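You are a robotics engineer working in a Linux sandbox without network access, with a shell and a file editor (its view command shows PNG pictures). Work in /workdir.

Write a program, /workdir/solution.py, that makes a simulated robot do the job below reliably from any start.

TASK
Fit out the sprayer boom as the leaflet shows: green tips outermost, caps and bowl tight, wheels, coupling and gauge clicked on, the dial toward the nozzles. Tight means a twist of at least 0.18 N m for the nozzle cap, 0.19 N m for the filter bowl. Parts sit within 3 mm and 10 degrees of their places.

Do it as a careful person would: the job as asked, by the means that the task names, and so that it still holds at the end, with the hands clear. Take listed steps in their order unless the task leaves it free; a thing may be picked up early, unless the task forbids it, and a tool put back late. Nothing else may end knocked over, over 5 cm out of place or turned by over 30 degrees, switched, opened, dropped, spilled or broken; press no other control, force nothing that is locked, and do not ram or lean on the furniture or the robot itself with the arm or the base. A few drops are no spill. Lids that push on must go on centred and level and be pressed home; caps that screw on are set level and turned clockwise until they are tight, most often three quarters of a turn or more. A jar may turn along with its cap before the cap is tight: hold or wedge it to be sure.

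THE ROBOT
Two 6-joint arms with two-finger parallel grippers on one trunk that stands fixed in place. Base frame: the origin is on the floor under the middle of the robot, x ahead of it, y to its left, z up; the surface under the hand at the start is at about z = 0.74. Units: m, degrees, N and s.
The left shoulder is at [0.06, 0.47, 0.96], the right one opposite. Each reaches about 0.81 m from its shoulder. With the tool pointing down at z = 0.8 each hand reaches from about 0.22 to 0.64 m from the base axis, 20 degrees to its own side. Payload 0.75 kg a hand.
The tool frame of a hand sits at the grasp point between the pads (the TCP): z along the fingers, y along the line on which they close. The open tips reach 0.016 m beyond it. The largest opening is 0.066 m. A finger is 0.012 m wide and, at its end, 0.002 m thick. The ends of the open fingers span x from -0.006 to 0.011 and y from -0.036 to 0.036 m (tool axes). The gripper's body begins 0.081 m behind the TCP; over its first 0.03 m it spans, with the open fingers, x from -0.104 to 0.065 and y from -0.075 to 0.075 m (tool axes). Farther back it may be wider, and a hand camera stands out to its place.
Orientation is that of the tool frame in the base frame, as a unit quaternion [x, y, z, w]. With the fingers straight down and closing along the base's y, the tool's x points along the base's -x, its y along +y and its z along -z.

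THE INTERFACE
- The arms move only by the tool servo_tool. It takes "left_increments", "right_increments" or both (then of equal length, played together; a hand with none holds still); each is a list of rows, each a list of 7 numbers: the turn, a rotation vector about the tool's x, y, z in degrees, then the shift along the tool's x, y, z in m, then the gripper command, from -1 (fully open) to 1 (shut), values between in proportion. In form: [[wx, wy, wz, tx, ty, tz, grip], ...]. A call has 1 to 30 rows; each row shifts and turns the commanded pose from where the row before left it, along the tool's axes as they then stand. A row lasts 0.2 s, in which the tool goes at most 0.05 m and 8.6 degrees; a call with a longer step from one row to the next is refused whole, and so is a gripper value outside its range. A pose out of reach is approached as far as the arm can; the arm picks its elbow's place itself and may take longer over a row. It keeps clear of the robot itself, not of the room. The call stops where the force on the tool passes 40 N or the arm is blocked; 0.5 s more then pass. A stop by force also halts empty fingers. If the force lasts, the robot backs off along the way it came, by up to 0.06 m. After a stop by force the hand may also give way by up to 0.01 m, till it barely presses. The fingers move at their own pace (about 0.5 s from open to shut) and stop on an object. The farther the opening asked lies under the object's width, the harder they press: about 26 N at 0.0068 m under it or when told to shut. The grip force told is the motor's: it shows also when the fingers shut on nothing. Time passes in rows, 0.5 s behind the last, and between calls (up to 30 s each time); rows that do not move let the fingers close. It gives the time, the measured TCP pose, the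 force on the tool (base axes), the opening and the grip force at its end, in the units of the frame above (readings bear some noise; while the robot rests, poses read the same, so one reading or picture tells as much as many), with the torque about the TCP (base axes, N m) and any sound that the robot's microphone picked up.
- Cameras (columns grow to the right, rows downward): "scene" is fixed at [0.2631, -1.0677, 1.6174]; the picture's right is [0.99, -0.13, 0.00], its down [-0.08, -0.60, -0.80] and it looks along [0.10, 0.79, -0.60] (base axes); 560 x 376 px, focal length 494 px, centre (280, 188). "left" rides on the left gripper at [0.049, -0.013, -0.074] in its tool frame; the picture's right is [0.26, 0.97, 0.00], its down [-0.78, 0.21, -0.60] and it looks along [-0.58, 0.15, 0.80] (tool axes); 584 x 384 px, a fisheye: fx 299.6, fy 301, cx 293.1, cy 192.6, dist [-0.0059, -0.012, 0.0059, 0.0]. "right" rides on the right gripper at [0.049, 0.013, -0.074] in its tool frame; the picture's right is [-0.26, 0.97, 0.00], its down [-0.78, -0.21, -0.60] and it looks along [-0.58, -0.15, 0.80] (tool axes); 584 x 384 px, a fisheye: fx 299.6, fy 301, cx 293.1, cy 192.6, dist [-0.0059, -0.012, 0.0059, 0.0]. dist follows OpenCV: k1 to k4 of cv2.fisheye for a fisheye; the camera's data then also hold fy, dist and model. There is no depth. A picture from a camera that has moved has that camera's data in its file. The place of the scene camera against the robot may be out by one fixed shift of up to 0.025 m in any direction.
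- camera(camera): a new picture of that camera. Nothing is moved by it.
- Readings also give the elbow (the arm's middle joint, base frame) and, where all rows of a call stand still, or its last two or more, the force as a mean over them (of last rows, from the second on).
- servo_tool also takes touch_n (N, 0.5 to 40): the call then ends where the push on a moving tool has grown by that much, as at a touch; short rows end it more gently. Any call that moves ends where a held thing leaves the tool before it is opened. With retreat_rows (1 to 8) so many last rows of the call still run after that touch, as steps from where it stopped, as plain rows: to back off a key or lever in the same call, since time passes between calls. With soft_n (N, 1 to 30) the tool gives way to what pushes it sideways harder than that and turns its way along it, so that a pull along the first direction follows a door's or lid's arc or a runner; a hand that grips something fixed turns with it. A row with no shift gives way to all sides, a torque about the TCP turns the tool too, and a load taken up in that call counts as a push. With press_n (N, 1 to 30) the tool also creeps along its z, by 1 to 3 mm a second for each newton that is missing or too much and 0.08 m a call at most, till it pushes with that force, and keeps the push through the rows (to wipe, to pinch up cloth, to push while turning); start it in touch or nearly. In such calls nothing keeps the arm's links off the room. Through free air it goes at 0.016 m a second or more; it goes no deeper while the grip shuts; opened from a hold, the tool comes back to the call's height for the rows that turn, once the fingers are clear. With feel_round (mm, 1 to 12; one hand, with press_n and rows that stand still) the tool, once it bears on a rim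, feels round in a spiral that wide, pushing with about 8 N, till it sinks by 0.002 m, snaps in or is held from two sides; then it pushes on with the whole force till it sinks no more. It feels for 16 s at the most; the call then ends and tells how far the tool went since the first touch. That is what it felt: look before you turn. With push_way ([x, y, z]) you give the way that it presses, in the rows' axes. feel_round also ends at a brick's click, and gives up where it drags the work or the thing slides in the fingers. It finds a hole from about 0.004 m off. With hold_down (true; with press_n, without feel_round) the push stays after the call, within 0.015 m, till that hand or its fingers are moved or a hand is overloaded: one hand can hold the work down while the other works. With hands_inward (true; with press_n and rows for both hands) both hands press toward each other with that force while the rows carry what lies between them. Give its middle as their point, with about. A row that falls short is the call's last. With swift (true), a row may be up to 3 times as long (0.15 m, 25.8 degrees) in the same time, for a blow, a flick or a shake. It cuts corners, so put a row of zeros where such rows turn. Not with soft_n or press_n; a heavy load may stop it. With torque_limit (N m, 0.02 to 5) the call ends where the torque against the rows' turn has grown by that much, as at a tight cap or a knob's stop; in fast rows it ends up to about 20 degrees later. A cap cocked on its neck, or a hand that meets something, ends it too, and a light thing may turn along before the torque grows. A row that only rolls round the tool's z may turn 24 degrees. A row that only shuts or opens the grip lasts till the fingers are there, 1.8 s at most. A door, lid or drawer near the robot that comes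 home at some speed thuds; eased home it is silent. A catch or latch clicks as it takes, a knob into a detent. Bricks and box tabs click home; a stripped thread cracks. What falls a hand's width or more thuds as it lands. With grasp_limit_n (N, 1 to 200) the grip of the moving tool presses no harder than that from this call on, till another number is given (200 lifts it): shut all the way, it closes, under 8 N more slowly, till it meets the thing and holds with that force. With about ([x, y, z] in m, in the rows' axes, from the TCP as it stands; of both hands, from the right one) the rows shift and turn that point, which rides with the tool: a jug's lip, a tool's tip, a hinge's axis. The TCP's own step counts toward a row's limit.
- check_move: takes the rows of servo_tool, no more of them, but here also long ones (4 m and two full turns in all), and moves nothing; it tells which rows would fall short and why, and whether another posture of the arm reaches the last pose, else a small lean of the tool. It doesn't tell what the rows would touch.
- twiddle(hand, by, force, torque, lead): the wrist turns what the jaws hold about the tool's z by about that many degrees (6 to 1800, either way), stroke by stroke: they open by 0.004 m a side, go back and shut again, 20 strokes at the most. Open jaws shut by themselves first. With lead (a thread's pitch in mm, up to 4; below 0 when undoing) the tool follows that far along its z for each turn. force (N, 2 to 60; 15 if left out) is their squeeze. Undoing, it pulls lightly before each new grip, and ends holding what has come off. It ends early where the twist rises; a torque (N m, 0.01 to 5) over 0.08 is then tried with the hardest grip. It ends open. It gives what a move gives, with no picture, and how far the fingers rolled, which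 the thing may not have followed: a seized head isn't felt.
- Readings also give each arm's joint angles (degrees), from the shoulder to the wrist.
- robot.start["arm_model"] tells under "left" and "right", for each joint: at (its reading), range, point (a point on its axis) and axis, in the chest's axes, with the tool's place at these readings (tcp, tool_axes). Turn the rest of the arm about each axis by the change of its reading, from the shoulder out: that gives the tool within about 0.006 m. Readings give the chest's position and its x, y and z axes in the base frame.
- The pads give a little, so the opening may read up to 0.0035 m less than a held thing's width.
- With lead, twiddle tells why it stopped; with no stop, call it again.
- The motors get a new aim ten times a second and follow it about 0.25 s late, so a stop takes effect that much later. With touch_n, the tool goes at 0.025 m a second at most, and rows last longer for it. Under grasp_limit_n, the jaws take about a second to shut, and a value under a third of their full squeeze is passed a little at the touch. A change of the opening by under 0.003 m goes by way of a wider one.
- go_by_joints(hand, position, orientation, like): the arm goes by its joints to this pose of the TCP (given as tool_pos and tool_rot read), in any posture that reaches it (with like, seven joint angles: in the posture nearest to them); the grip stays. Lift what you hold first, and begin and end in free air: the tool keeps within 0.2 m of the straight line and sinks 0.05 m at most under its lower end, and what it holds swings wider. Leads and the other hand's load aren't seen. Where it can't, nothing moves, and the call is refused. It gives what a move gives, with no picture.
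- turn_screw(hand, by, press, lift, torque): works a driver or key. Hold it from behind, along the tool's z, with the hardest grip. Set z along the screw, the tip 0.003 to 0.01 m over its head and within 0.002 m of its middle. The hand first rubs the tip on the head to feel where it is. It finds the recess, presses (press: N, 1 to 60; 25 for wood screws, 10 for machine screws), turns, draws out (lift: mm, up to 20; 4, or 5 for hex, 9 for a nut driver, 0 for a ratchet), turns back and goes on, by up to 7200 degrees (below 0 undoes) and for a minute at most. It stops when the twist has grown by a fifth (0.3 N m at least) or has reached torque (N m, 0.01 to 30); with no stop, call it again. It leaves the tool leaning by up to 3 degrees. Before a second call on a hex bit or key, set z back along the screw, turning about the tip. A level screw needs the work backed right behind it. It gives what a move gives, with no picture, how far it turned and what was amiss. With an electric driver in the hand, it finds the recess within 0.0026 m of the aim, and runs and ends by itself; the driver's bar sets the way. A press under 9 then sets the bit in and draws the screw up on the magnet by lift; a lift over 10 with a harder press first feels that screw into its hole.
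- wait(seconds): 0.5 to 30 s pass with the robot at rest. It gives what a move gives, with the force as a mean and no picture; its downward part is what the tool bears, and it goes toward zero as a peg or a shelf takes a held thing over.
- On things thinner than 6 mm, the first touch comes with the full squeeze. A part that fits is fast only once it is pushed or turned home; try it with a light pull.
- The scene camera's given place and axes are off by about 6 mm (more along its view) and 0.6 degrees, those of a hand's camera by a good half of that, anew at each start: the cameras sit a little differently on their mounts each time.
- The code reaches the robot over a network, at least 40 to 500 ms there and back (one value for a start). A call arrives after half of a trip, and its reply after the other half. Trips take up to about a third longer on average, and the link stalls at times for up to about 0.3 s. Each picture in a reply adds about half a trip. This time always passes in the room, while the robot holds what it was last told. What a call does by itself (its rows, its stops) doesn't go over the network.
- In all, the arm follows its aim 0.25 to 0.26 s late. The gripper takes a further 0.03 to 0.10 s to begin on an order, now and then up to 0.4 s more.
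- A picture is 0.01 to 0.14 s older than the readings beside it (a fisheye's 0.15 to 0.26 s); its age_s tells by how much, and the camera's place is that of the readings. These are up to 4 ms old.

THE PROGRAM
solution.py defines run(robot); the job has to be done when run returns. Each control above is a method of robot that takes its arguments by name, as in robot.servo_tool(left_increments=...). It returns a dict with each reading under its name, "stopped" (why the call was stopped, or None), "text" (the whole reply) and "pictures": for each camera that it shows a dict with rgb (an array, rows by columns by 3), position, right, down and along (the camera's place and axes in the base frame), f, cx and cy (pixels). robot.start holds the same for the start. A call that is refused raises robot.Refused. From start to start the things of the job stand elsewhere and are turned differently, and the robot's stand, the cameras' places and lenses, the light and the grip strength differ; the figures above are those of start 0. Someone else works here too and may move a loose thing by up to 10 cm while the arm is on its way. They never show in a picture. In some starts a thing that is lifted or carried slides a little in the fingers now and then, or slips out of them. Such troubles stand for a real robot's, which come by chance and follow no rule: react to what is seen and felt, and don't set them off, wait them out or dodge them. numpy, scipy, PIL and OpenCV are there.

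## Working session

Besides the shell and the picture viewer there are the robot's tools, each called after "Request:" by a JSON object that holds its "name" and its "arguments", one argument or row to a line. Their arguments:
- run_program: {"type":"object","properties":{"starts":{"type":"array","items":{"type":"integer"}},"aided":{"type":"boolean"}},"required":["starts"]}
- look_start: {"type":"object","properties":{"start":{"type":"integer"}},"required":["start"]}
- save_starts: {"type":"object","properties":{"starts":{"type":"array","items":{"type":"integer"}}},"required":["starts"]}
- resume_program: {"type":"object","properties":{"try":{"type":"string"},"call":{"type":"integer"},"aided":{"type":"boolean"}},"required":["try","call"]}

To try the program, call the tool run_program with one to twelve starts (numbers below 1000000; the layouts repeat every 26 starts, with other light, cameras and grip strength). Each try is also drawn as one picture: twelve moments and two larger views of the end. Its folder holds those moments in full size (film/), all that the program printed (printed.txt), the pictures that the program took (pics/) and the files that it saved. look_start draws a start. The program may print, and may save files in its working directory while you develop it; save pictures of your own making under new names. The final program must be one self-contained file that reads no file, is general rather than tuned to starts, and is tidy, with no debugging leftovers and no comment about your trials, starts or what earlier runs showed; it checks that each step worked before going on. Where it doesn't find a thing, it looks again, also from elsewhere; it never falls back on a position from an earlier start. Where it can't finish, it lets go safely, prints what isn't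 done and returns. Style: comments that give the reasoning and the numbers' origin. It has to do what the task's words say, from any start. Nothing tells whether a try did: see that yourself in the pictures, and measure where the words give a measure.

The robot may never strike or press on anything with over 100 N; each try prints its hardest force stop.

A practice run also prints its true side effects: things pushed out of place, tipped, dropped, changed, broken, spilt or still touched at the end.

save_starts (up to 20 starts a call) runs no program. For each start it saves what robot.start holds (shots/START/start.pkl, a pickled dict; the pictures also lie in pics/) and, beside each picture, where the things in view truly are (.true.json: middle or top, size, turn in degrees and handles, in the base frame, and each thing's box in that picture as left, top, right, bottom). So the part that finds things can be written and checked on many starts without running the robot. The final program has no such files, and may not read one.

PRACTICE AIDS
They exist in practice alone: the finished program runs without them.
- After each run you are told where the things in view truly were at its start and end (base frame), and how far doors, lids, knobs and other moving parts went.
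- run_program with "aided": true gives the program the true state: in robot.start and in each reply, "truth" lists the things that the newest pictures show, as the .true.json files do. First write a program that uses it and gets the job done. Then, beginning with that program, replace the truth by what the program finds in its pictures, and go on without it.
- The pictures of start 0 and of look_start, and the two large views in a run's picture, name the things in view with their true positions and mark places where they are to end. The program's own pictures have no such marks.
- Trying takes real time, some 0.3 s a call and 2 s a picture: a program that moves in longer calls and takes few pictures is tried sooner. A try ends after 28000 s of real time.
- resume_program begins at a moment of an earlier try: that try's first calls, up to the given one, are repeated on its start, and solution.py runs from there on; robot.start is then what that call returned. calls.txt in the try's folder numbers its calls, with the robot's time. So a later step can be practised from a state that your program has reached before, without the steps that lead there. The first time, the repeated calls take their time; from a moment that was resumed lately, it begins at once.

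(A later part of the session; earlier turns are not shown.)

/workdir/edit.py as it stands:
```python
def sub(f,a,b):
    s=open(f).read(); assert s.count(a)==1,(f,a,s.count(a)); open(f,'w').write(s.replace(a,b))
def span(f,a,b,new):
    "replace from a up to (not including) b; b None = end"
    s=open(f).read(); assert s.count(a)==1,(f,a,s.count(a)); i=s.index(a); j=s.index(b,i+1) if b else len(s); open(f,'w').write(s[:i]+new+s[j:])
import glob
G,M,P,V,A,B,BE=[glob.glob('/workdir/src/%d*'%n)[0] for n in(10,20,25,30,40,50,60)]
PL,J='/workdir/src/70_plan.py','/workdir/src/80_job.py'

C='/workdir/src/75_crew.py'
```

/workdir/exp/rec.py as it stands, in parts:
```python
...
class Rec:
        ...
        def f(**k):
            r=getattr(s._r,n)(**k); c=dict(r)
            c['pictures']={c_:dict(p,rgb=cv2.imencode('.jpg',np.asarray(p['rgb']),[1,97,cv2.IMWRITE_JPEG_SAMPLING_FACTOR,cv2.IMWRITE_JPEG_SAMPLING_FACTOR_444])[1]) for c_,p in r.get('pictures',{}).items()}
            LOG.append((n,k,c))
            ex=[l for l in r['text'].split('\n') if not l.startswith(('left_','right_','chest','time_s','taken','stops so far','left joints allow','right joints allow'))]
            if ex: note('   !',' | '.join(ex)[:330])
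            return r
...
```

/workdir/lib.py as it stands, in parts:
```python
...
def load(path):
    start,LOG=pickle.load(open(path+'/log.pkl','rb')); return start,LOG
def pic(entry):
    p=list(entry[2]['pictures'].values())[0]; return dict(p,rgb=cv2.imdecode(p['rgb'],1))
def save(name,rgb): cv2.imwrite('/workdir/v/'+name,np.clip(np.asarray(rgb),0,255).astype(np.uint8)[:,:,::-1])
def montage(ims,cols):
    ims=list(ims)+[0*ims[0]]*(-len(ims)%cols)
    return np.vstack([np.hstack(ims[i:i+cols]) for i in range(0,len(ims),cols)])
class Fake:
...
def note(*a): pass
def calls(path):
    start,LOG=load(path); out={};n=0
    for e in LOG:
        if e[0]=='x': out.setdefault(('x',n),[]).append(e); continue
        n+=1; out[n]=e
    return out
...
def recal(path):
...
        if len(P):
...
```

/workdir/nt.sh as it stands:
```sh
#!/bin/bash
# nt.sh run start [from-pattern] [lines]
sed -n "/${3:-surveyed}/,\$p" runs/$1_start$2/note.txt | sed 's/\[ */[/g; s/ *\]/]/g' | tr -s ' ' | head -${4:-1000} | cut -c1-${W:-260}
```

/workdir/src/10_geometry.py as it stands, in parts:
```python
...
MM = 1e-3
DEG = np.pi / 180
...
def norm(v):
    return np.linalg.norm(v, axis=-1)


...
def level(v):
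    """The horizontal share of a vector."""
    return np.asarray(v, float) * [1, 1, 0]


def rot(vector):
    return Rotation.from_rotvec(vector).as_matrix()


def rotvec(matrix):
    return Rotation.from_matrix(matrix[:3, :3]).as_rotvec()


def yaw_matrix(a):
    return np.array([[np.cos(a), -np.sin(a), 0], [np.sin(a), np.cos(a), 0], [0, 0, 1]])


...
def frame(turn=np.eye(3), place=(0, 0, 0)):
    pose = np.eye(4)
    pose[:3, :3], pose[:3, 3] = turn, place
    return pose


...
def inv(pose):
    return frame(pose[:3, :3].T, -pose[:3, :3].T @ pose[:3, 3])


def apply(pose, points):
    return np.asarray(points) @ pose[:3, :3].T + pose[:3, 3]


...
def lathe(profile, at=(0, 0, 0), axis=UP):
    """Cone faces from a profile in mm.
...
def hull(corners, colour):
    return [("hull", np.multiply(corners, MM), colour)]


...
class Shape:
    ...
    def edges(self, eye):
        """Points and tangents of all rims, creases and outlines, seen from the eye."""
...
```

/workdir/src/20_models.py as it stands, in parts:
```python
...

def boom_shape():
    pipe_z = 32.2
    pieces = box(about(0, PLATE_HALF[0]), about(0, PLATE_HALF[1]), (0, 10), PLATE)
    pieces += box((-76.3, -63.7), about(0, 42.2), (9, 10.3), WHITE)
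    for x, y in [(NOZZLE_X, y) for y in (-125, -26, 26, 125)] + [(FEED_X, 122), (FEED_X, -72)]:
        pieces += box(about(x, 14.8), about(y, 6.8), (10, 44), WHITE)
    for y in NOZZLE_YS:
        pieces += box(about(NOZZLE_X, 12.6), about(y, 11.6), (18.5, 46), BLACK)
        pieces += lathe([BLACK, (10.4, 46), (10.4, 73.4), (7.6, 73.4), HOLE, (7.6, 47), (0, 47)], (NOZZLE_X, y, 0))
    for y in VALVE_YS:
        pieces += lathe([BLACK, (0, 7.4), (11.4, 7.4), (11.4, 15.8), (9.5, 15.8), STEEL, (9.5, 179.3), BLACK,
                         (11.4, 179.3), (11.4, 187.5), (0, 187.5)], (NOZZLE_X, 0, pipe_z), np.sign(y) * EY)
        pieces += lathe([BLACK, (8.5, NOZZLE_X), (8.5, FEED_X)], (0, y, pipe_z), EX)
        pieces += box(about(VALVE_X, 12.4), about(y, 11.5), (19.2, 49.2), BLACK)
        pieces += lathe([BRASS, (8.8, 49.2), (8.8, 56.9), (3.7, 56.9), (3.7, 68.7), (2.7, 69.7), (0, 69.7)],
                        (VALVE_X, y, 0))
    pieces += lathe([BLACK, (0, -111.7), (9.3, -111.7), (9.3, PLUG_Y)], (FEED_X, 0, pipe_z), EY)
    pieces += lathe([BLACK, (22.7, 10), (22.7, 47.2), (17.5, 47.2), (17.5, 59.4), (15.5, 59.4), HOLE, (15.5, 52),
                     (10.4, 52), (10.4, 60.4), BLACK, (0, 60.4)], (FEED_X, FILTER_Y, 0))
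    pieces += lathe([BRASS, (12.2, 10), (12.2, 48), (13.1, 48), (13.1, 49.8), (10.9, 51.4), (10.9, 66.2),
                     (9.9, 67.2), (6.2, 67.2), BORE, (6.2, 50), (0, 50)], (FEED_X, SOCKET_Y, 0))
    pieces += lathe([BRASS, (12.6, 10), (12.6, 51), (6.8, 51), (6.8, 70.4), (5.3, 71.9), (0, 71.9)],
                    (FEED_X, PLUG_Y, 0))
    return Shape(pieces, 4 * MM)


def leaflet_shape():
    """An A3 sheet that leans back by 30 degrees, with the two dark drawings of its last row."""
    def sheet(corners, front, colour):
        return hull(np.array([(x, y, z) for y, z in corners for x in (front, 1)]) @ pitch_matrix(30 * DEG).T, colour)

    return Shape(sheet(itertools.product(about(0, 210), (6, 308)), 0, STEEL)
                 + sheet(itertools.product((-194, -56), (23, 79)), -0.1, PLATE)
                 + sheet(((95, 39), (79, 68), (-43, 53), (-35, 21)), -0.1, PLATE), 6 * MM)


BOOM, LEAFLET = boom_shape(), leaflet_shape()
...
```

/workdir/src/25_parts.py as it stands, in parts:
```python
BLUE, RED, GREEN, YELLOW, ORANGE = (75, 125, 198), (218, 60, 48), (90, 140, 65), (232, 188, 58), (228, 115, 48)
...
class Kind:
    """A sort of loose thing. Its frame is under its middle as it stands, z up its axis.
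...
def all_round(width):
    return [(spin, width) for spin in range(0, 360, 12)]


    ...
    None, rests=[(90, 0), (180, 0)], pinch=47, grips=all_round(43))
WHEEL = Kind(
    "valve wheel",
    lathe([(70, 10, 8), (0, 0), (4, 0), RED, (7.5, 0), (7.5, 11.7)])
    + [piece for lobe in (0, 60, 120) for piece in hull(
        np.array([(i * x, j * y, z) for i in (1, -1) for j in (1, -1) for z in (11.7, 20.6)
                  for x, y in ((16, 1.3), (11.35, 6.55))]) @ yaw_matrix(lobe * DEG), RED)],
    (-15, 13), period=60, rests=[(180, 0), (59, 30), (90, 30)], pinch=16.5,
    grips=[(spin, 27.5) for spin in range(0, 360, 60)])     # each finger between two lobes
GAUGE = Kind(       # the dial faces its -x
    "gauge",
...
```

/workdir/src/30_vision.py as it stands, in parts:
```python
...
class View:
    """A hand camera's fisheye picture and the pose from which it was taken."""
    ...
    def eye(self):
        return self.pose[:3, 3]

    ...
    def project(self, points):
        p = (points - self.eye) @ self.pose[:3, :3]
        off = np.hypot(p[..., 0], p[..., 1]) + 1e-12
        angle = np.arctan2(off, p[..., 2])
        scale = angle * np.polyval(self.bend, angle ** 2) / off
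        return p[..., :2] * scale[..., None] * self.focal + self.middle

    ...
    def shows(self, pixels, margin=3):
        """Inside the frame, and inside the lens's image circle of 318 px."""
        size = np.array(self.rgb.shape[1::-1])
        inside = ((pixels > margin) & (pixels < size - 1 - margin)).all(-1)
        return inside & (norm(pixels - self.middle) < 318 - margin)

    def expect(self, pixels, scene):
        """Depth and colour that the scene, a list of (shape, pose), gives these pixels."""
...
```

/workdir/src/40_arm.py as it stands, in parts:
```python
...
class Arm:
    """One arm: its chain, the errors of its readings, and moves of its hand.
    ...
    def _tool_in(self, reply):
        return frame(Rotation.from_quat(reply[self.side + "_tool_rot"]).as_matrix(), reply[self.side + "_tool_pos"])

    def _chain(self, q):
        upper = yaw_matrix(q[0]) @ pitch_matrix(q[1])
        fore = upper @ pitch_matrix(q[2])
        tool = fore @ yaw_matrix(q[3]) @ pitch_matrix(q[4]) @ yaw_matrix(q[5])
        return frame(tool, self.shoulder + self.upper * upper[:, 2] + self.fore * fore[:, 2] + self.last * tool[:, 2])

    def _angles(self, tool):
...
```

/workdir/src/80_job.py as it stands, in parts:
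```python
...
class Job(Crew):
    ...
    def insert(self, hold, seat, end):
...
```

View /workdir/v/a.png

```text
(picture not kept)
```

```bash
cd /workdir && export OMP_NUM_THREADS=1 && cat >> lib.py <<'E'
def kept(path,name):
    C=calls(path); out=[]
    for k in C:
        if isinstance(k,tuple):
            for e in C[k]:
                if e[2][0][0]==name:
                    n=k[1]; cands=[m for m in range(n,n-8,-1) if m in C and C[m][0]=='camera']
                    m=cands[1] if (len(C[k])>1 and e is C[k][0]) else cands[0]
                    out.append((m,View(pic(C[m]),e[1]),e[2][0][1]))
    return out
def crop(v,solids,c,r,size=260,label=''):
    "upright zoom round point c (r = width in m) with the visible model edges as dots"
    mid=v.project(c); k=size/(300*r/norm(c-v.eye))
    im=cv2.warpAffine(np.clip(v.rgb,0,255).astype(np.uint8),np.array([[-k,0,size/2+k*mid[0]],[0,-k,size/2+k*mid[1]]]),(size,size),flags=cv2.INTER_CUBIC)
    for i,(sh,po) in enumerate(solids):
        P=apply(po,sh.edges(apply(inv(po),v.eye))[0]); px=v.project(P); ok=v.shows(px); P,px=P[ok],px[ok]
        if len(P):
            for p in px[v.expect(px,solids)[0]>norm(P-v.eye)-.5*MM]: cv2.circle(im,tuple(np.round(size/2-k*(p-mid)).astype(int).tolist()),1,[(0,255,0),(0,255,255)][i>0],-1)
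    cv2.putText(im,label,(3,14),0,.5,(255,0,255),1); return im
E
cat > c1.py <<'E'
from lib import *
ims=[]
for s in (3,8):
    arms,B,_=recal(f'runs/011_start{s}')
    for m,v,po in kept(f'runs/011_start{s}','valve wheel'):
        if m in(333,340,388,401,428,433,436,450):
            ims.append(crop(v,[(WHEEL.shape,po),(BOOM,B.pose)],apply(po,[0,0,.004]),.065,320,f'{s}:{m}'))
save('a.png',montage(ims,4))
E
python3 c1.py; for s in 3 8; do W=110 ./nt.sh 011 $s | grep -A2 -E "SEAT|\] boom" | grep -E "SEAT|\] TRUE" | awk '/SEAT/{n=0} n++<3' | cut -d' ' -f2-5 | tr '\n' ' ' | sed 's/SEAT/\n/g'; done
```

```text
 strainer at 50 TRUE [6.6 2.8 1.5] TRUE [5.5 2.6 1.7] 
 red tip at TRUE [5.3 3.6 0.7] TRUE [5.6 3.7 0.3] 
 cap at 50 TRUE [6.2 3.5 1.] TRUE [5.5 3.7 -2.3] 
 filter screen at TRUE [5.9 4.5 1.5] TRUE [5.8 4. 1.4] 
 filter bowl at TRUE [6.3 4.3 0.] TRUE [5.9 3.9 0.7] 
 valve wheel at TRUE [8.9 4.5 -3.6] TRUE [8.4 5.2 -2.9] 
 gauge at -32 TRUE none TRUE none 
 coupling at 165 
 strainer at 50 TRUE [-2.1 1.7 0.6] TRUE [-2.8 0.5 1.5] 
 red tip at TRUE [-2.3 0.8 0.7] TRUE [-2.7 0.5 0.3] 
 cap at 50 TRUE [-2.6 1.4 -0.] TRUE [-2.4 1.4 -0.] 
 filter screen at TRUE [-2.7 1.4 0.6] TRUE [-2.9 1.4 1.] 
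 filter bowl at TRUE [-3.5 1. 0.3] TRUE [-2.5 0.9 0.6] 
 valve wheel at TRUE [-4.1 -2.5 -2.4] TRUE [-4. -1.6 -2.5] 
 gauge at -32 TRUE none TRUE none 
 coupling at 165 TRUE none TRUE none 
```

View /workdir/v/a.png

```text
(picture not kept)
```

```bash
cd /workdir && export OMP_NUM_THREADS=1 && python3 - <<'E'
from edit import *
span(P,'WHEEL = Kind(','GAUGE = Kind(','''WHEEL = Kind(
    "valve wheel",
    lathe([(70, 10, 8), (0, 0), (4, 0), RED, (7.9, 0), (7.9, 12.2)])
    + [piece for lobe in (0, 60, 120) for piece in hull(
        np.array([(i * x, j * y, z) for i in (1, -1) for j in (1, -1) for z in (12.2, 21.4)
                  for x, y in ((16.7, 1.4), (11.85, 6.85))]) @ yaw_matrix(lobe * DEG), RED)],
    (-15, 13), period=60, rests=[(180, 0), (59, 30), (90, 30)], pinch=16.8, grips=all_round(32))
''')
E
cat > c1.py <<'E'
from lib import *
src=open('src/20_models.py').read(); exec(src[src.index('def boom_shape'):src.index('def leaflet_shape')].replace('4 * MM','1.3 * MM')); D=boom_shape()
ims=[]
for s,name,ms,at in ((8,'valve wheel',(436,450,464),(6,100,62)),(3,'valve wheel',(354,361,368,408),(6,100,62)),(8,'gauge',None,(47,-32,60)),(3,'gauge',None,(47,-32,60)),(8,'coupling',None,(47,165,62)),(2,'coupling',None,(47,165,62))):
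    arms,B,_=recal(f'runs/011_start{s}'); c=apply(B.pose,np.array(at)*MM)
    K=[k for k in kept(f'runs/011_start{s}',name) if (k[0] in ms if ms else norm(level(k[2][:3,3]-c))<.01)]
    for m,v,po in (K if ms else [K[0],K[-1]]):
        ims.append(crop(v,[(D,B.pose)],c,.055,270,f'{s}:{m}'))
save('a.png',montage(ims,5))
E
python3 c1.py
```

```text
(no output)
```

View /workdir/v/a.png

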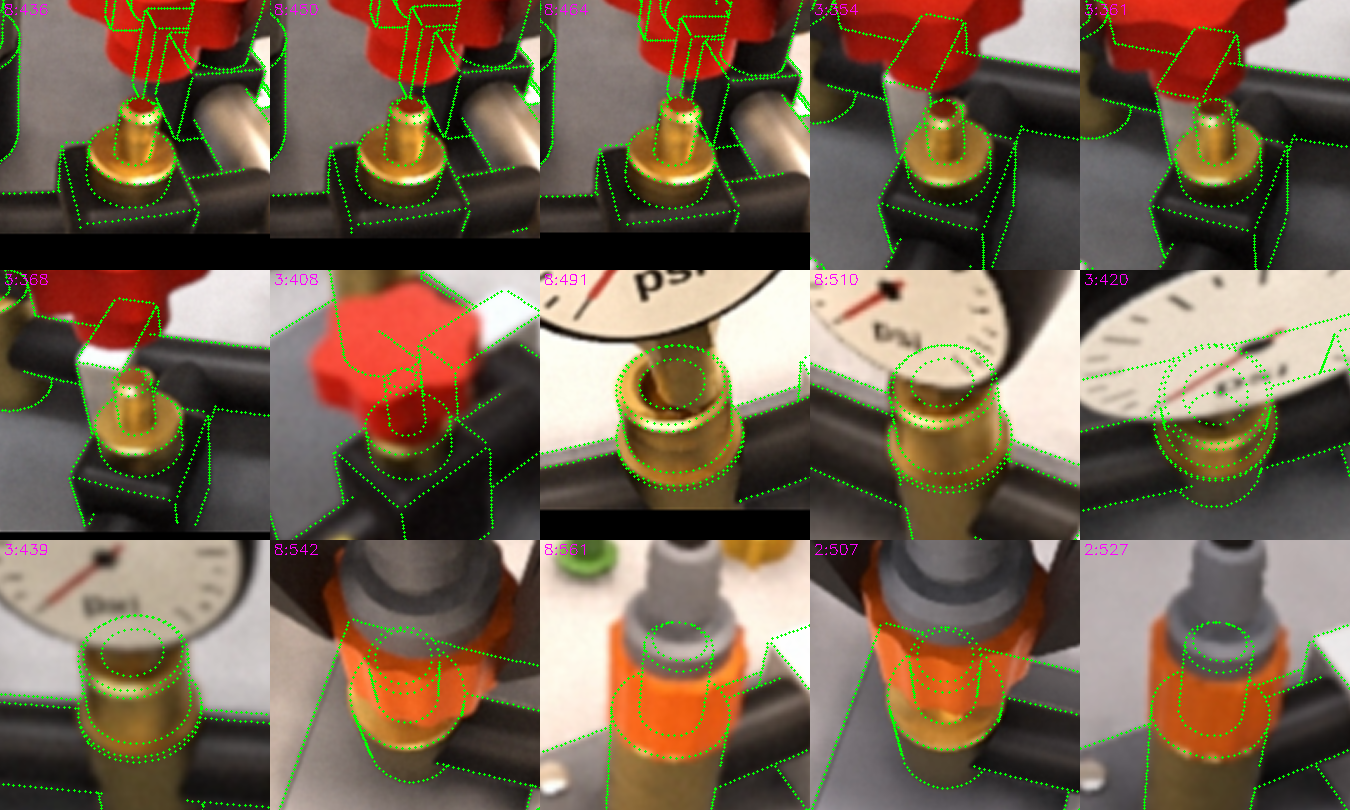

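```bash
cd /workdir && for s in 2 8; do echo START $s; W=250 ./nt.sh 011 $s "SEAT cap" | sed '/SEAT filter/q' | grep -E "turn|regrip|\] TRUE|pick|!" | sed -E 's/foot \[[^]]*\] goal \[[^]]*\] //; s/TRUE \[[^]]*\]/T/; s/F \[[^]]*\] //' | cut -c1-70 | head -42 | cut -d' ' -f2- | tr '\n' '|'; echo; done; echo BOWL;  W=250 ./nt.sh 011 8 "SEAT filter bowl" | sed '/SEAT valve/q' | grep -E "turn|\] TRUE|pick|!" | sed -E 's/turn foot \[[^]]*\] goal \[[^]]*\] F \[[^]]*\] Tz ([-0-9.]*).*/\1/; s/TRUE \[[^]]*\]/T/' | cut -c1-70 | cut -d' ' -f2- | tr '\n' '|'; python3 - <<'E'
import pickle
s,L=pickle.load(open('/workdir/runs/011_start25/log.pkl','rb'))
import re
seen=set()
for e in L:
    if e[0]=='servo_tool' and ('reach' in e[2]['text'] or e[2]['stopped']):
        k=re.sub(r'[-0-9.]+','#',e[2]['text'].split('\n')[0])[:60]
        if k not in seen: seen.add(k); print(repr(e[2]['stopped']),'::',[l for l in e[2]['text'].split('\n') if not l.startswith(('left_','right_','chest'))])
print(list(L[0][2]))
E
```

```text
START 2
pick cap [0.31 0.06 0.75] left direct 0.3 pitch 0.0|moved [-0.44 -1.7 2.03] [-0.04 -0.53 -2.32] T z[0. 19.] tilt 0 ya|T z[23. 43.] tilt 1 yaw 61|T z[103. 124.] tilt 2 yaw -89|T z[66. 85.] tilt 0 yaw -90|turn Tz 0.09 lag 0.08 -0.13 w 29.6|T z[66. 85.] tilt 0 yaw -109|regrip Tz 0.03 lag 0.18 -0.11 w 29.6|turn Tz 0.07 lag 0.29 -0.35 w 29.6|turn Tz 0.07 lag 0.15 -0.12 w 29.6|turn Tz 0.07 lag 0.26 -0.26 w 29.6|T z[65. 84.] tilt 0 yaw -167|regrip Tz -0.01 lag -0.04 0.02 w 40.6|turn Tz -0.01 lag 0.05 0.26 w 34.3|turn Tz 0.0 lag 0.14 0.65 w 29.6|turn Tz 0.08 lag 0.52 0.26 w 29.6|T z[65. 84.] tilt 0 yaw 166|regrip Tz 0.06 lag 0.06 -0.32 w 41.0|turn Tz 0.1 lag 0.27 -0.34 w 41.0|turn Tz 0.09 lag 0.54 -0.46 w 41.0|turn Tz 0.08 lag 0.26 -0.23 w 41.0|T z[64. 83.] tilt 0 yaw 105|regrip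 Tz 0.05 lag -0.0 -0.09 w 29.6|turn Tz 0.22 lag 0.66 -0.78 w 29.6|turn Tz 0.13 lag 0.22 -0.13 w 30.0|turn Tz 0.16 lag 0.35 -0.27 w 30.4|T z[64. 83.] tilt 0 yaw 83|regrip Tz -0.01 lag 0.11 -0.1 w 30.0|turn Tz 0.17 lag 0.65 -0.87 w 29.6|turn Tz 0.16 lag 0.72 -1.25 w 29.6|turn Tz 0.38 lag 0.75 -1.18 w 31.2|T z[64. 83.] tilt 0 yaw 81|regrip Tz 0.06 lag -0.01 0.31 w 30.0|turn Tz 0.07 lag 0.34 -0.13 w 29.6|turn Tz 0.22 lag 0.7 -0.41 w 30.4|turn Tz 0.34 lag 1.06 -0.85 w 30.4|T z[64. 83.] tilt 0 yaw 81|regrip Tz 0.16 lag 0.01 0.09 w 30.0|turn Tz 0.11 lag 0.24 -0.18 w 29.6|turn Tz 0.19 lag 0.57 -0.46 w 30.4|turn Tz 0.36 lag 1.0 -0.9 w 30.8|T z[64. 83.] tilt 0 yaw 81|
START 8
pick cap [0.31 0.17 0.75] left direct 0.3 pitch 0.0|moved [0.87 0.09 0.88] [-0.58 -0.36 1.22] T z[0. 19.] tilt 0 yaw|T z[24. 43.] tilt 1 yaw -163|T z[102. 122.] tilt 2 yaw -77|T z[66. 88.] tilt 4 yaw -77|turn Tz 0.1 lag 0.6 -0.51 w 29.6|T z[66. 85.] tilt 0 yaw -96|regrip Tz 0.08 lag -0.1 0.22 w 29.6|turn Tz 0.07 lag 0.34 -0.31 w 29.6|turn Tz 0.1 lag 0.46 -0.33 w 29.6|turn Tz 0.11 lag 0.54 -0.35 w 29.6|T z[65. 84.] tilt 0 yaw -155|regrip Tz -0.11 lag 0.33 -0.46 w 40.8|turn Tz 0.06 lag 0.63 -0.58 w 39.6|turn Tz 0.07 lag 0.25 -0.28 w 39.6|turn Tz 0.07 lag 0.66 -0.44 w 39.6|T z[65. 84.] tilt 0 yaw 150|regrip Tz 0.0 lag -0.16 0.16 w 30.0|turn Tz 0.09 lag 0.28 -0.11 w 30.0|turn Tz 0.1 lag 0.14 -0.13 w 29.6|turn Tz 0.38 lag 0.94 -0.92 w 30.4|T z[64. 83.] tilt 0 yaw 93|regrip Tz -0.05 lag 0.3 -0.44 w 30.4|turn Tz 0.14 lag 0.34 -0.07 w 29.6|turn Tz 0.11 lag 0.42 0.27 w 28.8|turn Tz 0.38 lag 1.32 -0.16 w 30.4|T z[64. 83.] tilt 0 yaw 93|regrip Tz 0.04 lag 0.15 -0.28 w 30.4|turn Tz 0.15 lag 0.36 0.01 w 29.6|turn Tz 0.17 lag 0.26 0.41 w 27.6|turn Tz 0.31 lag 0.9 0.2 w 29.6|T z[64. 83.] tilt 0 yaw 93|regrip Tz -0.04 lag 0.21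 -0.13 w 30.0|turn Tz 0.11 lag 0.13 0.08 w 29.6|turn Tz 0.1 lag 0.13 0.48 w 28.8|turn Tz 0.34 lag 0.64 0.21 w 30.4|T z[64. 83.] tilt 0 yaw 93|regrip Tz 0.03 lag 0.17 -0.23 w 30.0|turn Tz 0.08 lag 0.01 0.15 w 29.6|turn Tz 0.07 lag 0.29 0.3 w 28.8|turn Tz 0.37 lag 0.83 0.03 w 30.4|T z[48. 77.] tilt 0 yaw 144|
BOWL
pick filter bowl [0.48 -0.25 0.77] right relay 0.2 pitch 0.0|moved [0.3 -0.7 -0.04] [0.07 0.35 0.] T z[0. 61.] tilt 0 yaw 144|T z[24. 86.] tilt 0 yaw 144|T z[16. 78.] tilt 1 yaw 176|pick filter bowl [0.29 -0.1 0.77] left direct 0.6 pitch 18.0|moved [2.06 4.16 -0.19] [0.69 0.13 -0.] T z[0. 61.] tilt 0 yaw 1|T z[25. 86.] tilt 0 yaw 176|T z[109. 171.] tilt 1 yaw -118|T z[54. 115.] tilt 0 yaw -114|0.1|T z[54. 115.] tilt 0 yaw -132|0.13|0.07|0.13|T z[54. 115.] tilt 0 yaw 169|0.1|0.07|0.1|T z[53. 114.] tilt 0 yaw 109|0.06|0.11|0.1|T z[53. 114.] tilt 0 yaw 50|0.06|0.07|0.1|T z[53. 114.] tilt 0 yaw -10|0.1|0.07|0.11|T z[52. 113.] tilt 0 yaw -70|0.07|0.08|0.1|T z[52. 113.] tilt 0 yaw -131|0.09|0.1|0.1|T z[52. 113.] tilt 0 yaw 170|0.13|0.09|0.07|T z[51. 112.] tilt 0 yaw 109|0.1|0.11|0.07|T z[51. 112.] tilt 0 yaw 48|0.05|0.1|0.05|T z[51. 112.] tilt 0 yaw -12|0.07|0.06|0.12|T z[50. 111.] tilt 0 yaw -71|RESULT 0.54 [-0.08 -0.32 2.63] [0.23 0.06 45.8] T z[50. 111.] ti|'stopped in row 4 (left hand): the held thing left the tool; the commanded pose is now the measured one' :: ['time_s: 407.9', "left joints allow a turn about the tool's z of: [100.0, -240.0]", 'stopped in row 4 (left hand): the held thing left the tool; the commanded pose is now the measured one']
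['stopped', 'text', 'time_s', 'left_tool_pos', 'left_tool_rot', 'left_contact_force', 'left_wrist_torque', 'left_width', 'left_grip_force', 'left_joint angles', 'left_elbow', 'right_tool_pos', 'right_tool_rot', 'right_contact_force', 'right_wrist_torque', 'right_width', 'right_grip_force', 'right_joint angles', 'right_elbow', "right joints allow a turn about the tool's z of", 'chest position', 'chest axes', 'truth', 'pictures']
```

```bash
cd /workdir && for s in 2 3 8; do echo START $s; W=250 ./nt.sh 011 $s "SEAT gauge" | sed '/SEAT coupling/q' | grep -E "push|pull|stir|pick|!|RESULT|shut" | sed -E 's/ Tz.* w / w/; s/TRUE \[[^]]*\]/T/; s/goal \[[^ ]* [^ ]* /g[/; s/([0-9]\.[0-9])[0-9]/\1/g' | cut -c1-100; done; python3 - <<'E'
import sys; sys.path.insert(0,'/workdir')
from lib import *
for s in (2,3,8):
    C=calls(f'runs/011_start{s}')
    for n,e in C.items():
        if isinstance(n,int) and e[0]=='servo_tool' and 'pop' in e[2]['text']:
            for m in (n-2,n-1,n):
                e=C[m]
                if e[0]!='servo_tool': continue
                h=[k for k in e[1] if 'incr' in k][0]; r=np.array(e[1][h]); h=h.split('_')[0]
                print(s,m,len(r),r[:,:3].sum(0),r[:,3:6].sum(0)*1e3,r[-1,6].round(2),e[2][h+'_width'],e[2][h+'_contact_force'],e[2][h+'_wrist_torque'])
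E
```

```text
START 2
[439] pick gauge [0.4 -0.4 0.7] right direct 1.9 pitch 30.0
[447] shut 49.1 21.8 pinch [0.7 -1.1 -3.1]
[455] push foot [0.7 0.4 15.0] g[12.2] F [0.2, 0.0, 4.0] w49.1
[456] push foot [2.5 0.5 14.7] g[10.7] F [2.5, 2.9, 7.3] w49.1
[457] stir foot [0.1 0.1 13.1] g[12.2] F [4.5, 4.6, -2.2] w49.1
[458] push foot [-0.0 -0.1 5.2] g[5.1] F [-2.3, -2.5, 0.6] w49.1
[459] push foot [0.7 0.1 1.0] g[-2.7] F [-0.3, 0.3, 5.3] w49.1
[460] ! heard: snap
[460] push foot [0.9 0.0 0.1] g[-3.] F [1.4, 1.8, 9.0] w49.1
[461] push foot [1.0 0.1 0.0] g[-9.9] F [-3.8, -2.9, 9.6] w49.1
[462] push foot [1.4 0.1 -0.1] g[-14.9] F [-6.7, -4.8, 13.4] w49.1
[463] push foot [2.3 0.0 -1.0] g[-19.9] F [-11.3, -12.3, 14.0] w49.1
[464] push foot [4.2 0.1 -3.9] g[-24.9] F [-9.0, -10.4, 14.8] w49.1
[467] ! heard: pop
[467] pull foot [3.3 -0.1 3.1] g[3.0] F [0.7, 0.6, -3.4] w49.1
[468] ! heard: snap
[469] ! heard: pop
[473] RESULT 0.5 [-0.1 0.2 1.1] [-0.6 0.4 0.8] TRUE none
START 3
[408] pick gauge [0.3 -0.4 0.7] right direct 0.5 pitch 0.0
[416] shut 48.8 31.6 pinch [0.3 0.4 -4.7]
[423] push foot [0.1 -0.6 13.6] g[12.2] F [-0.2, 0.0, 1.0] w48.8
[424] push foot [0.3 -0.5 7.4] g[5.6] F [-1.4, 0.2, 1.6] w48.8
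[425] push foot [0.2 -0.6 1.9] g[-0.5] F [-0.6, -0.3, 1.4] w48.8
[426] ! heard: snap
[426] push foot [0.1 -0.9 0.6] g[-3.] F [0.3, -0.2, 6.6] w48.8
[427] push foot [0.4 -0.8 0.4] g[-9.3] F [-5.4, -2.6, 13.6] w48.8
[428] push foot [1.2 0.4 -0.4] g[-14.3] F [-3.2, -0.9, 17.6] w48.8
[429] push foot [1.4 0.4 -0.5] g[-19.3] F [-7.1, -4.3, 20.6] w48.8
[430] push foot [1.8 0.5 -0.8] g[-24.3] F [-9.4, -5.7, 27.9] w48.8
[433] ! heard: pop
[433] pull foot [0.1 0.6 3.9] g[6.9] F [0.7, 0.7, -4.2] w48.8
[439] RESULT 0.5 [-0.1 0.2 1.2] [0.0 0.7 0.9] TRUE none
START 8
[479] pick gauge [0.3 -0.0 0.7] right direct 1.8 pitch 30.0
[487] shut 48.8 33.1 pinch [0.5 0.6 -4.9]
[494] push foot [-0.1 0.7 13.8] g[12.2] F [-1.6, -2.2, 2.2] w48.8
[495] push foot [0.1 1.3 7.9] g[5.8] F [-0.5, 1.2, 1.1] w48.8
[496] push foot [0.2 1.2 1.8] g[-0.0] F [0.6, 1.4, 1.7] w48.8
[497] push foot [0.3 1.1 0.8] g[-3.] F [-1.4, -0.5, 3.8] w48.8
[498] ! heard: snap
[498] push foot [1.3 1.3 -0.6] g[-9.1] F [-3.8, -2.3, 8.2] w48.8
[499] push foot [1.8 1.3 -0.8] g[-14.1] F [-4.1, -2.1, 13.9] w48.8
[500] push foot [2.0 1.3 -0.7] g[-19.1] F [-6.7, -5.3, 14.3] w48.8
[501] push foot [2.5 1.5 -0.9] g[-24.1] F [-8.7, -5.8, 17.9] w48.8
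[504] ! heard: pop
[504] pull foot [1.3 1.3 7.4] g[6.8] F [2.5, 3.6, -2.9] w48.8
[510] RESULT 0.5 [0.0 0.1 1.2] [-0.3 -0.0 -0.4] TRUE none
2 465 1 [0. 0. 0.] [0. 0. 0.] 1.0 0.0491 [-7.8, -8.7, 14.9] [-0.36, 0.14, -0.03]
2 467 10 [-1.68 -2.5   0.64] [-32.65   6.14 -40.61] 1.0 0.0491 [0.7, 0.6, -3.4] [0.06, -0.04, -0.06]
2 467 10 [-1.68 -2.5   0.64] [-32.65   6.14 -40.61] 1.0 0.0491 [0.7, 0.6, -3.4] [0.06, -0.04, -0.06]
2 468 3 [ 1.48  1.35 -0.63] [19.7  -5.21 24.21] 1.0 0.0491 [0.6, 3.0, 3.9] [-0.05, -0.02, 0.03]
2 469 1 [-1.31 -1.23  0.67] [-13.92   2.56 -16.57] 1.0 0.0491 [-0.3, 0.0, -2.4] [0.04, -0.04, -0.01]
3 431 1 [0. 0. 0.] [0. 0. 0.] 1.0 0.0488 [-8.9, -5.5, 26.7] [-0.4, 0.48, 0.01]
3 433 11 [-1.19 -2.41 -0.34] [ -8.88   3.24 -47.39] 1.0 0.0488 [0.7, 0.7, -4.2] [0.04, -0.1, -0.05]
8 502 1 [0. 0. 0.] [0. 0. 0.] 1.0 0.0488 [-8.7, -5.7, 18.5] [-0.34, 0.27, -0.1]
8 504 11 [-1.78 -3.05  0.43] [-29.54  10.67 -45.28] 1.0 0.0488 [2.5, 3.6, -2.9] [0.07, 0.02, 0.06]
```

```bash
cd /workdir && export OMP_NUM_THREADS=1 && cat > c2.py <<'E'
from lib import *
def jac(a,q):
    T=a._chain(q); return np.array([np.r_[(U-T)[:3,3],rotvec(U@inv(T))]/1e-6 for U in [a._chain(q+1e-6*e) for e in np.eye(6)]]).T
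for s in (2,3,8):
    start,LOG=load(f'runs/011_start{s}')
    for h in ('left','right'):
        a=Arm(Fake(start),h); aim=a.tool; D=[]; last=None
        for e in LOG:
            if e[0]!='servo_tool' or h+'_increments' not in e[1]: continue
            for row in e[1][h+'_increments']: aim=aim@frame(rot(np.multiply(row[:3],DEG)),row[3:6])
            a.tool=a._tool_in(e[2]); q=a.angles
            if e[2]['stopped'] or last is None or abs(q-last[0]).max()>3*DEG: aim=a.tool; last=None
            tau=jac(a,q).T@np.r_[e[2][h+'_contact_force'],e[2][h+'_wrist_torque']]; lag=a._angles(aim)-q
            if last is not None: D.append((lag-last[1],tau-last[2]))
            last=(q,lag,tau)
        D=np.array(D); out=[]
        for j in range(6):
            x,y=D[:,0,j],D[:,1,j]; out.append('%6.0f/%4.0f(%.2f)'%(-x@y/(x@x),-y@y/(x@y),np.corrcoef(x,y)[0,1]))
        print(s,h[0],len(D),*out)
E
python3 c2.py
```

```text
2 l 200     39/ 262(-0.39)     86/ 322(-0.55)    128/ 405(-0.57)      3/ 780(-0.05)     35/ 683(-0.24)      6/  22(-0.54)
2 r 44     31/ 542(-0.24)     97/ 174(-0.74)    108/ 585(-0.42)     29/ 127(-0.48)     39/ 520(-0.28)      6/  24(-0.51)Traceback (most recent call last):
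  File "/workdir/c2.py", line 18, in <module>
    x,y=D[:,0,j],D[:,1,j]; out.append('%6.0f/%4.0f(%.2f)'%(-x@y/(x@x),-y@y/(x@y),np.corrcoef(x,y)[0,1]))
        ~^^^^^^^
IndexError: too many indices for array: array is 1-dimensional, but 3 were indexed
```

```bash
cd /workdir && export OMP_NUM_THREADS=1 && cat > c2.py <<'E'
from lib import *
def jac(a,q):
    T=a._chain(q); return np.array([np.r_[(U-T)[:3,3],rotvec(U@inv(T))]/1e-6 for U in [a._chain(q+1e-6*e) for e in np.eye(6)]]).T
for s in (2,3,8):
    C=calls(f'runs/011_start{s}'); start,_=load(f'runs/011_start{s}')
    for h in ('left','right'):
        a=Arm(Fake(start),h); H=[]
        for n,e in C.items():
            if not isinstance(n,int) or e[0]!='servo_tool' or h+'_increments' not in e[1]: continue
            aim=a.tool; q0=a.angles
            for row in e[1][h+'_increments']: aim=aim@frame(rot(np.multiply(row[:3],DEG)),row[3:6])
            a.tool=a._tool_in(e[2]); q=a.angles
            H.append((n,a._angles(aim)-q,jac(a,q).T@np.r_[e[2][h+'_contact_force'],e[2][h+'_wrist_torque']],e[2][h+'_contact_force'],q))
        for i in range(5,len(H)-1):
            if H[i][3][2]>14 and abs(H[i+1][1]).max()<.1*DEG:
                print(s,h[0],H[i][0],'q',(H[i][4]/DEG).round())
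                for k in range(i-4,i+1): print('   lag',(sum(x[1] for x in H[i-4:k+1])/DEG)[[1,2,4]],'tau',H[k][2][[1,2,4]],H[k][3])
E
python3 c2.py
```

```text
2 l 518 q [-31.  59.  51.  -2.  69. -29.]
   lag [ 0.25  0.08 -0.28] tau [-5.03 -2.12  0.59] [-2.3, -0.4, 10.1]
   lag [ 0.39  0.19 -0.54] tau [-5.25 -1.63  1.13] [-4.3, 1.3, 11.2]
   lag [ 0.83  0.26 -0.89] tau [-7.29 -2.36  1.45] [-5.2, 2.5, 15.4]
   lag [ 0.98  0.63 -1.3 ] tau [-8.84 -2.91  1.7 ] [-5.5, 3.9, 18.6]
   lag [ 0.88  0.53 -1.01] tau [-8.29 -2.81  1.46] [-5.1, 3.1, 17.3]
2 r 464 q [ 52.  67.  34. -27.  60.  65.]
   lag [-0.09  0.    0.02] tau [-5.88 -3.62 -0.8 ] [1.4, 1.8, 9.0]
   lag [ 0.36  0.4  -0.7 ] tau [-5.38 -2.12  0.54] [-3.8, -2.9, 9.6]
   lag [ 0.74  0.51 -1.07] tau [-7.37 -2.65  1.04] [-6.7, -4.8, 13.4]
   lag [ 1.11  0.43 -1.18] tau [-6.93 -0.98  2.6 ] [-11.3, -12.3, 14.0]
   lag [ 1.24  0.49 -1.02] tau [-7.69 -1.87  2.06] [-9.0, -10.4, 14.8]
3 r 430 q [28. 50. 60.  3. 66. 30.]
   lag [ 0.13 -0.01 -0.13] tau [-3.12 -1.59  0.29] [0.3, -0.2, 6.6]
   lag [ 0.61  0.35 -0.86] tau [-5.94 -1.56  1.67] [-5.4, -2.6, 13.6]
   lag [ 1.18  0.13 -0.64] tau [-8.42 -3.63  1.  ] [-3.2, -0.9, 17.6]
   lag [ 1.61  0.33 -1.17] tau [-9.53 -3.06  1.89] [-7.1, -4.3, 20.6]
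   lag [ 2.13  0.34 -1.45] tau [-13.04  -4.33   2.39] [-9.4, -5.7, 27.9]
8 l 552 q [-31.  59.  50.  -2.  72. -27.]
   lag [ 0.17  0.16 -0.33] tau [-5.2  -2.65  0.16] [0.4, 0.4, 9.8]
   lag [ 0.34  0.22 -0.55] tau [-5.92 -2.69  0.45] [-0.7, 1.5, 11.5]
   lag [ 0.72  0.2  -0.82] tau [-7.71 -2.08  1.86] [-6.3, 5.2, 16.6]
   lag [ 1.09  0.25 -1.09] tau [-8.9  -3.3   1.41] [-3.9, 3.3, 18.3]
   lag [ 1.15  0.25 -1.24] tau [-9.48 -2.72  2.17] [-7.3, 5.1, 20.4]
```

```bash
cd /workdir && cat > c3.py <<'E'
import re,sys,glob,numpy as np
for f in sorted(glob.glob(f'runs/{sys.argv[1]}_start*/note.txt')):
    G=[]
    for l in open(f):
        if '] ' not in l: continue
        w=l.split()
        if w[1]=='pick': name=' '.join(w[2:4]).split('[')[0]; G=[]
        if w[1]=='guess':
            n=[float(x) for x in re.findall(r'-?\d+\.?\d*',l)][1:]; G.append(n)
        if w[1]=='moved' or 'no longer' in l:
            best={}
            for t,z,a1,s1,l1,a2,s2,l2,dx,dy,dz,b in [g[:12] for g in G]:
                sc=(a1*s1**.5+a2*s2**.5)*(1-(dx*dx+dy*dy+dz*dz)/625); k=round(t/25)
                if sc>best.get(k,(0,))[0]: best[k]=(round(sc),int(t),s1,s2,l1,l2)
            B=sorted(best.values())[::-1]
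            if len(B)<1 or 'no longer' in l or (len(B)>1 and B[1][0]>.8*B[0][0]): print(f.split('/')[1][9:],w[0],name,B[:2],re.findall('tilt \d+|no longer',l))
E
python3 c3.py 011
```

```text
2 [72] red tip [(368, 0, 0.56, 0.52, 0.84, 0.9), (328, 180, 0.46, 0.66, 0.74, 0.79)] ['tilt 0']
2 [426] valve wheel [(999, 0, 0.69, 0.57, 0.92, 0.91), (836, 60, 0.5, 0.44, 0.92, 0.89)] ['tilt 0']
2 [437] valve wheel [] ['no longer']
25 [74] red tip [(331, 180, 0.51, 0.62, 0.72, 0.79), (331, 0, 0.47, 0.49, 0.78, 0.88)] ['tilt 0']
25 [96] cap  [(349, 0, 0.55, 0.44, 0.58, 0.06), (144, 180, 0.26, 0.08, 0.42, -0.08)] ['no longer']
8 [85] red tip [(342, 0, 0.45, 0.47, 0.84, 0.91), (322, 180, 0.42, 0.65, 0.73, 0.78)] ['tilt 0']
8 [477] valve wheel [(958, 0, 0.59, 0.64, 0.89, 0.92), (826, 56, 0.53, 0.35, 0.88, 0.9)] ['tilt 0']/workdir/c3.py:16: SyntaxWarning: invalid escape sequence '\d'
  if len(B)<1 or 'no longer' in l or (len(B)>1 and B[1][0]>.8*B[0][0]): print(f.split('/')[1][9:],w[0],name,B[:2],re.findall('tilt \d+|no longer',l))
```

```bash
cd /workdir && cat b13.py; W=200 ./nt.sh 011 25 | grep -E "!" | head -3
```

```text
from lib import *
K={k.name:k for k in Bench.KINDS}
print(len(FINGER_SKIN),len(BODY_SKIN))
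for s in map(int,sys.argv[1:]):
    arms,B,V=calibrated(s); be=Bench(B); T=truth(s)
    for i in (2,13,3,14):
        if be.leaflet_edges<60: be.find_leaflet(V[i][1],V[i][0].fingers(V[i][1]))
    for vi,(a,v) in enumerate(V): be.notice(be.glance(v,a.fingers(v)))
    t0=time.time(); o=[]
    print(s,[sum(t.kind is k for t in be.things) for k in be.KINDS])
    for seat in SEATS:
        th=max((t for t in be.things if t.kind is seat.kind),key=lambda t:t.centre[1],default=None)
        if th is None: continue
        if any(t['tilt']>50 and norm(t['centre']-th.centre)<.02 for t in T):
            G=[be.glance(v,a.fingers(v)) for a,v in V if v.shows(v.project(th.centre),20)]
            th.pose=max((upright(*th.centre[:2],y*DEG)@th.kind.rests[1] for y in range(0,360,10)),key=lambda p:sum(g.match(th.kind.shape,p,4)[0] for g in G)); o.append('LYING%s'%th.pose[:3,2])
        for i in range(3):
            try: m,d=Planner(arms,be,th,seat).best()
            except Trouble: o.append('FAIL '+seat.name); break
            o.append('%s%s %s %.1f p%d'%(th.kind.name[:3],'' if d else '-RELAY',m.arm.side[0],m.cost,m.grasp.pitch/DEG)); th.pose=m.end
            if d: break
        be.things.remove(th); th.pose=seat.pose(B.pose); be.fitted.append(th)
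    print('  ',round(time.time()-t0),' | '.join(o))
[155] ! stopped in row 4 (left hand): the held thing left the tool; the commanded pose is now the measured one
[164] ! stopped in row 4 (left hand): the held thing left the tool; the commanded pose is now the measured one
[254] ! left hand out of reach, approached as far as the arm can: row 25 (row 25: the arm would meet the robot's body; short by 0.005 m and 0.0 degrees)
```

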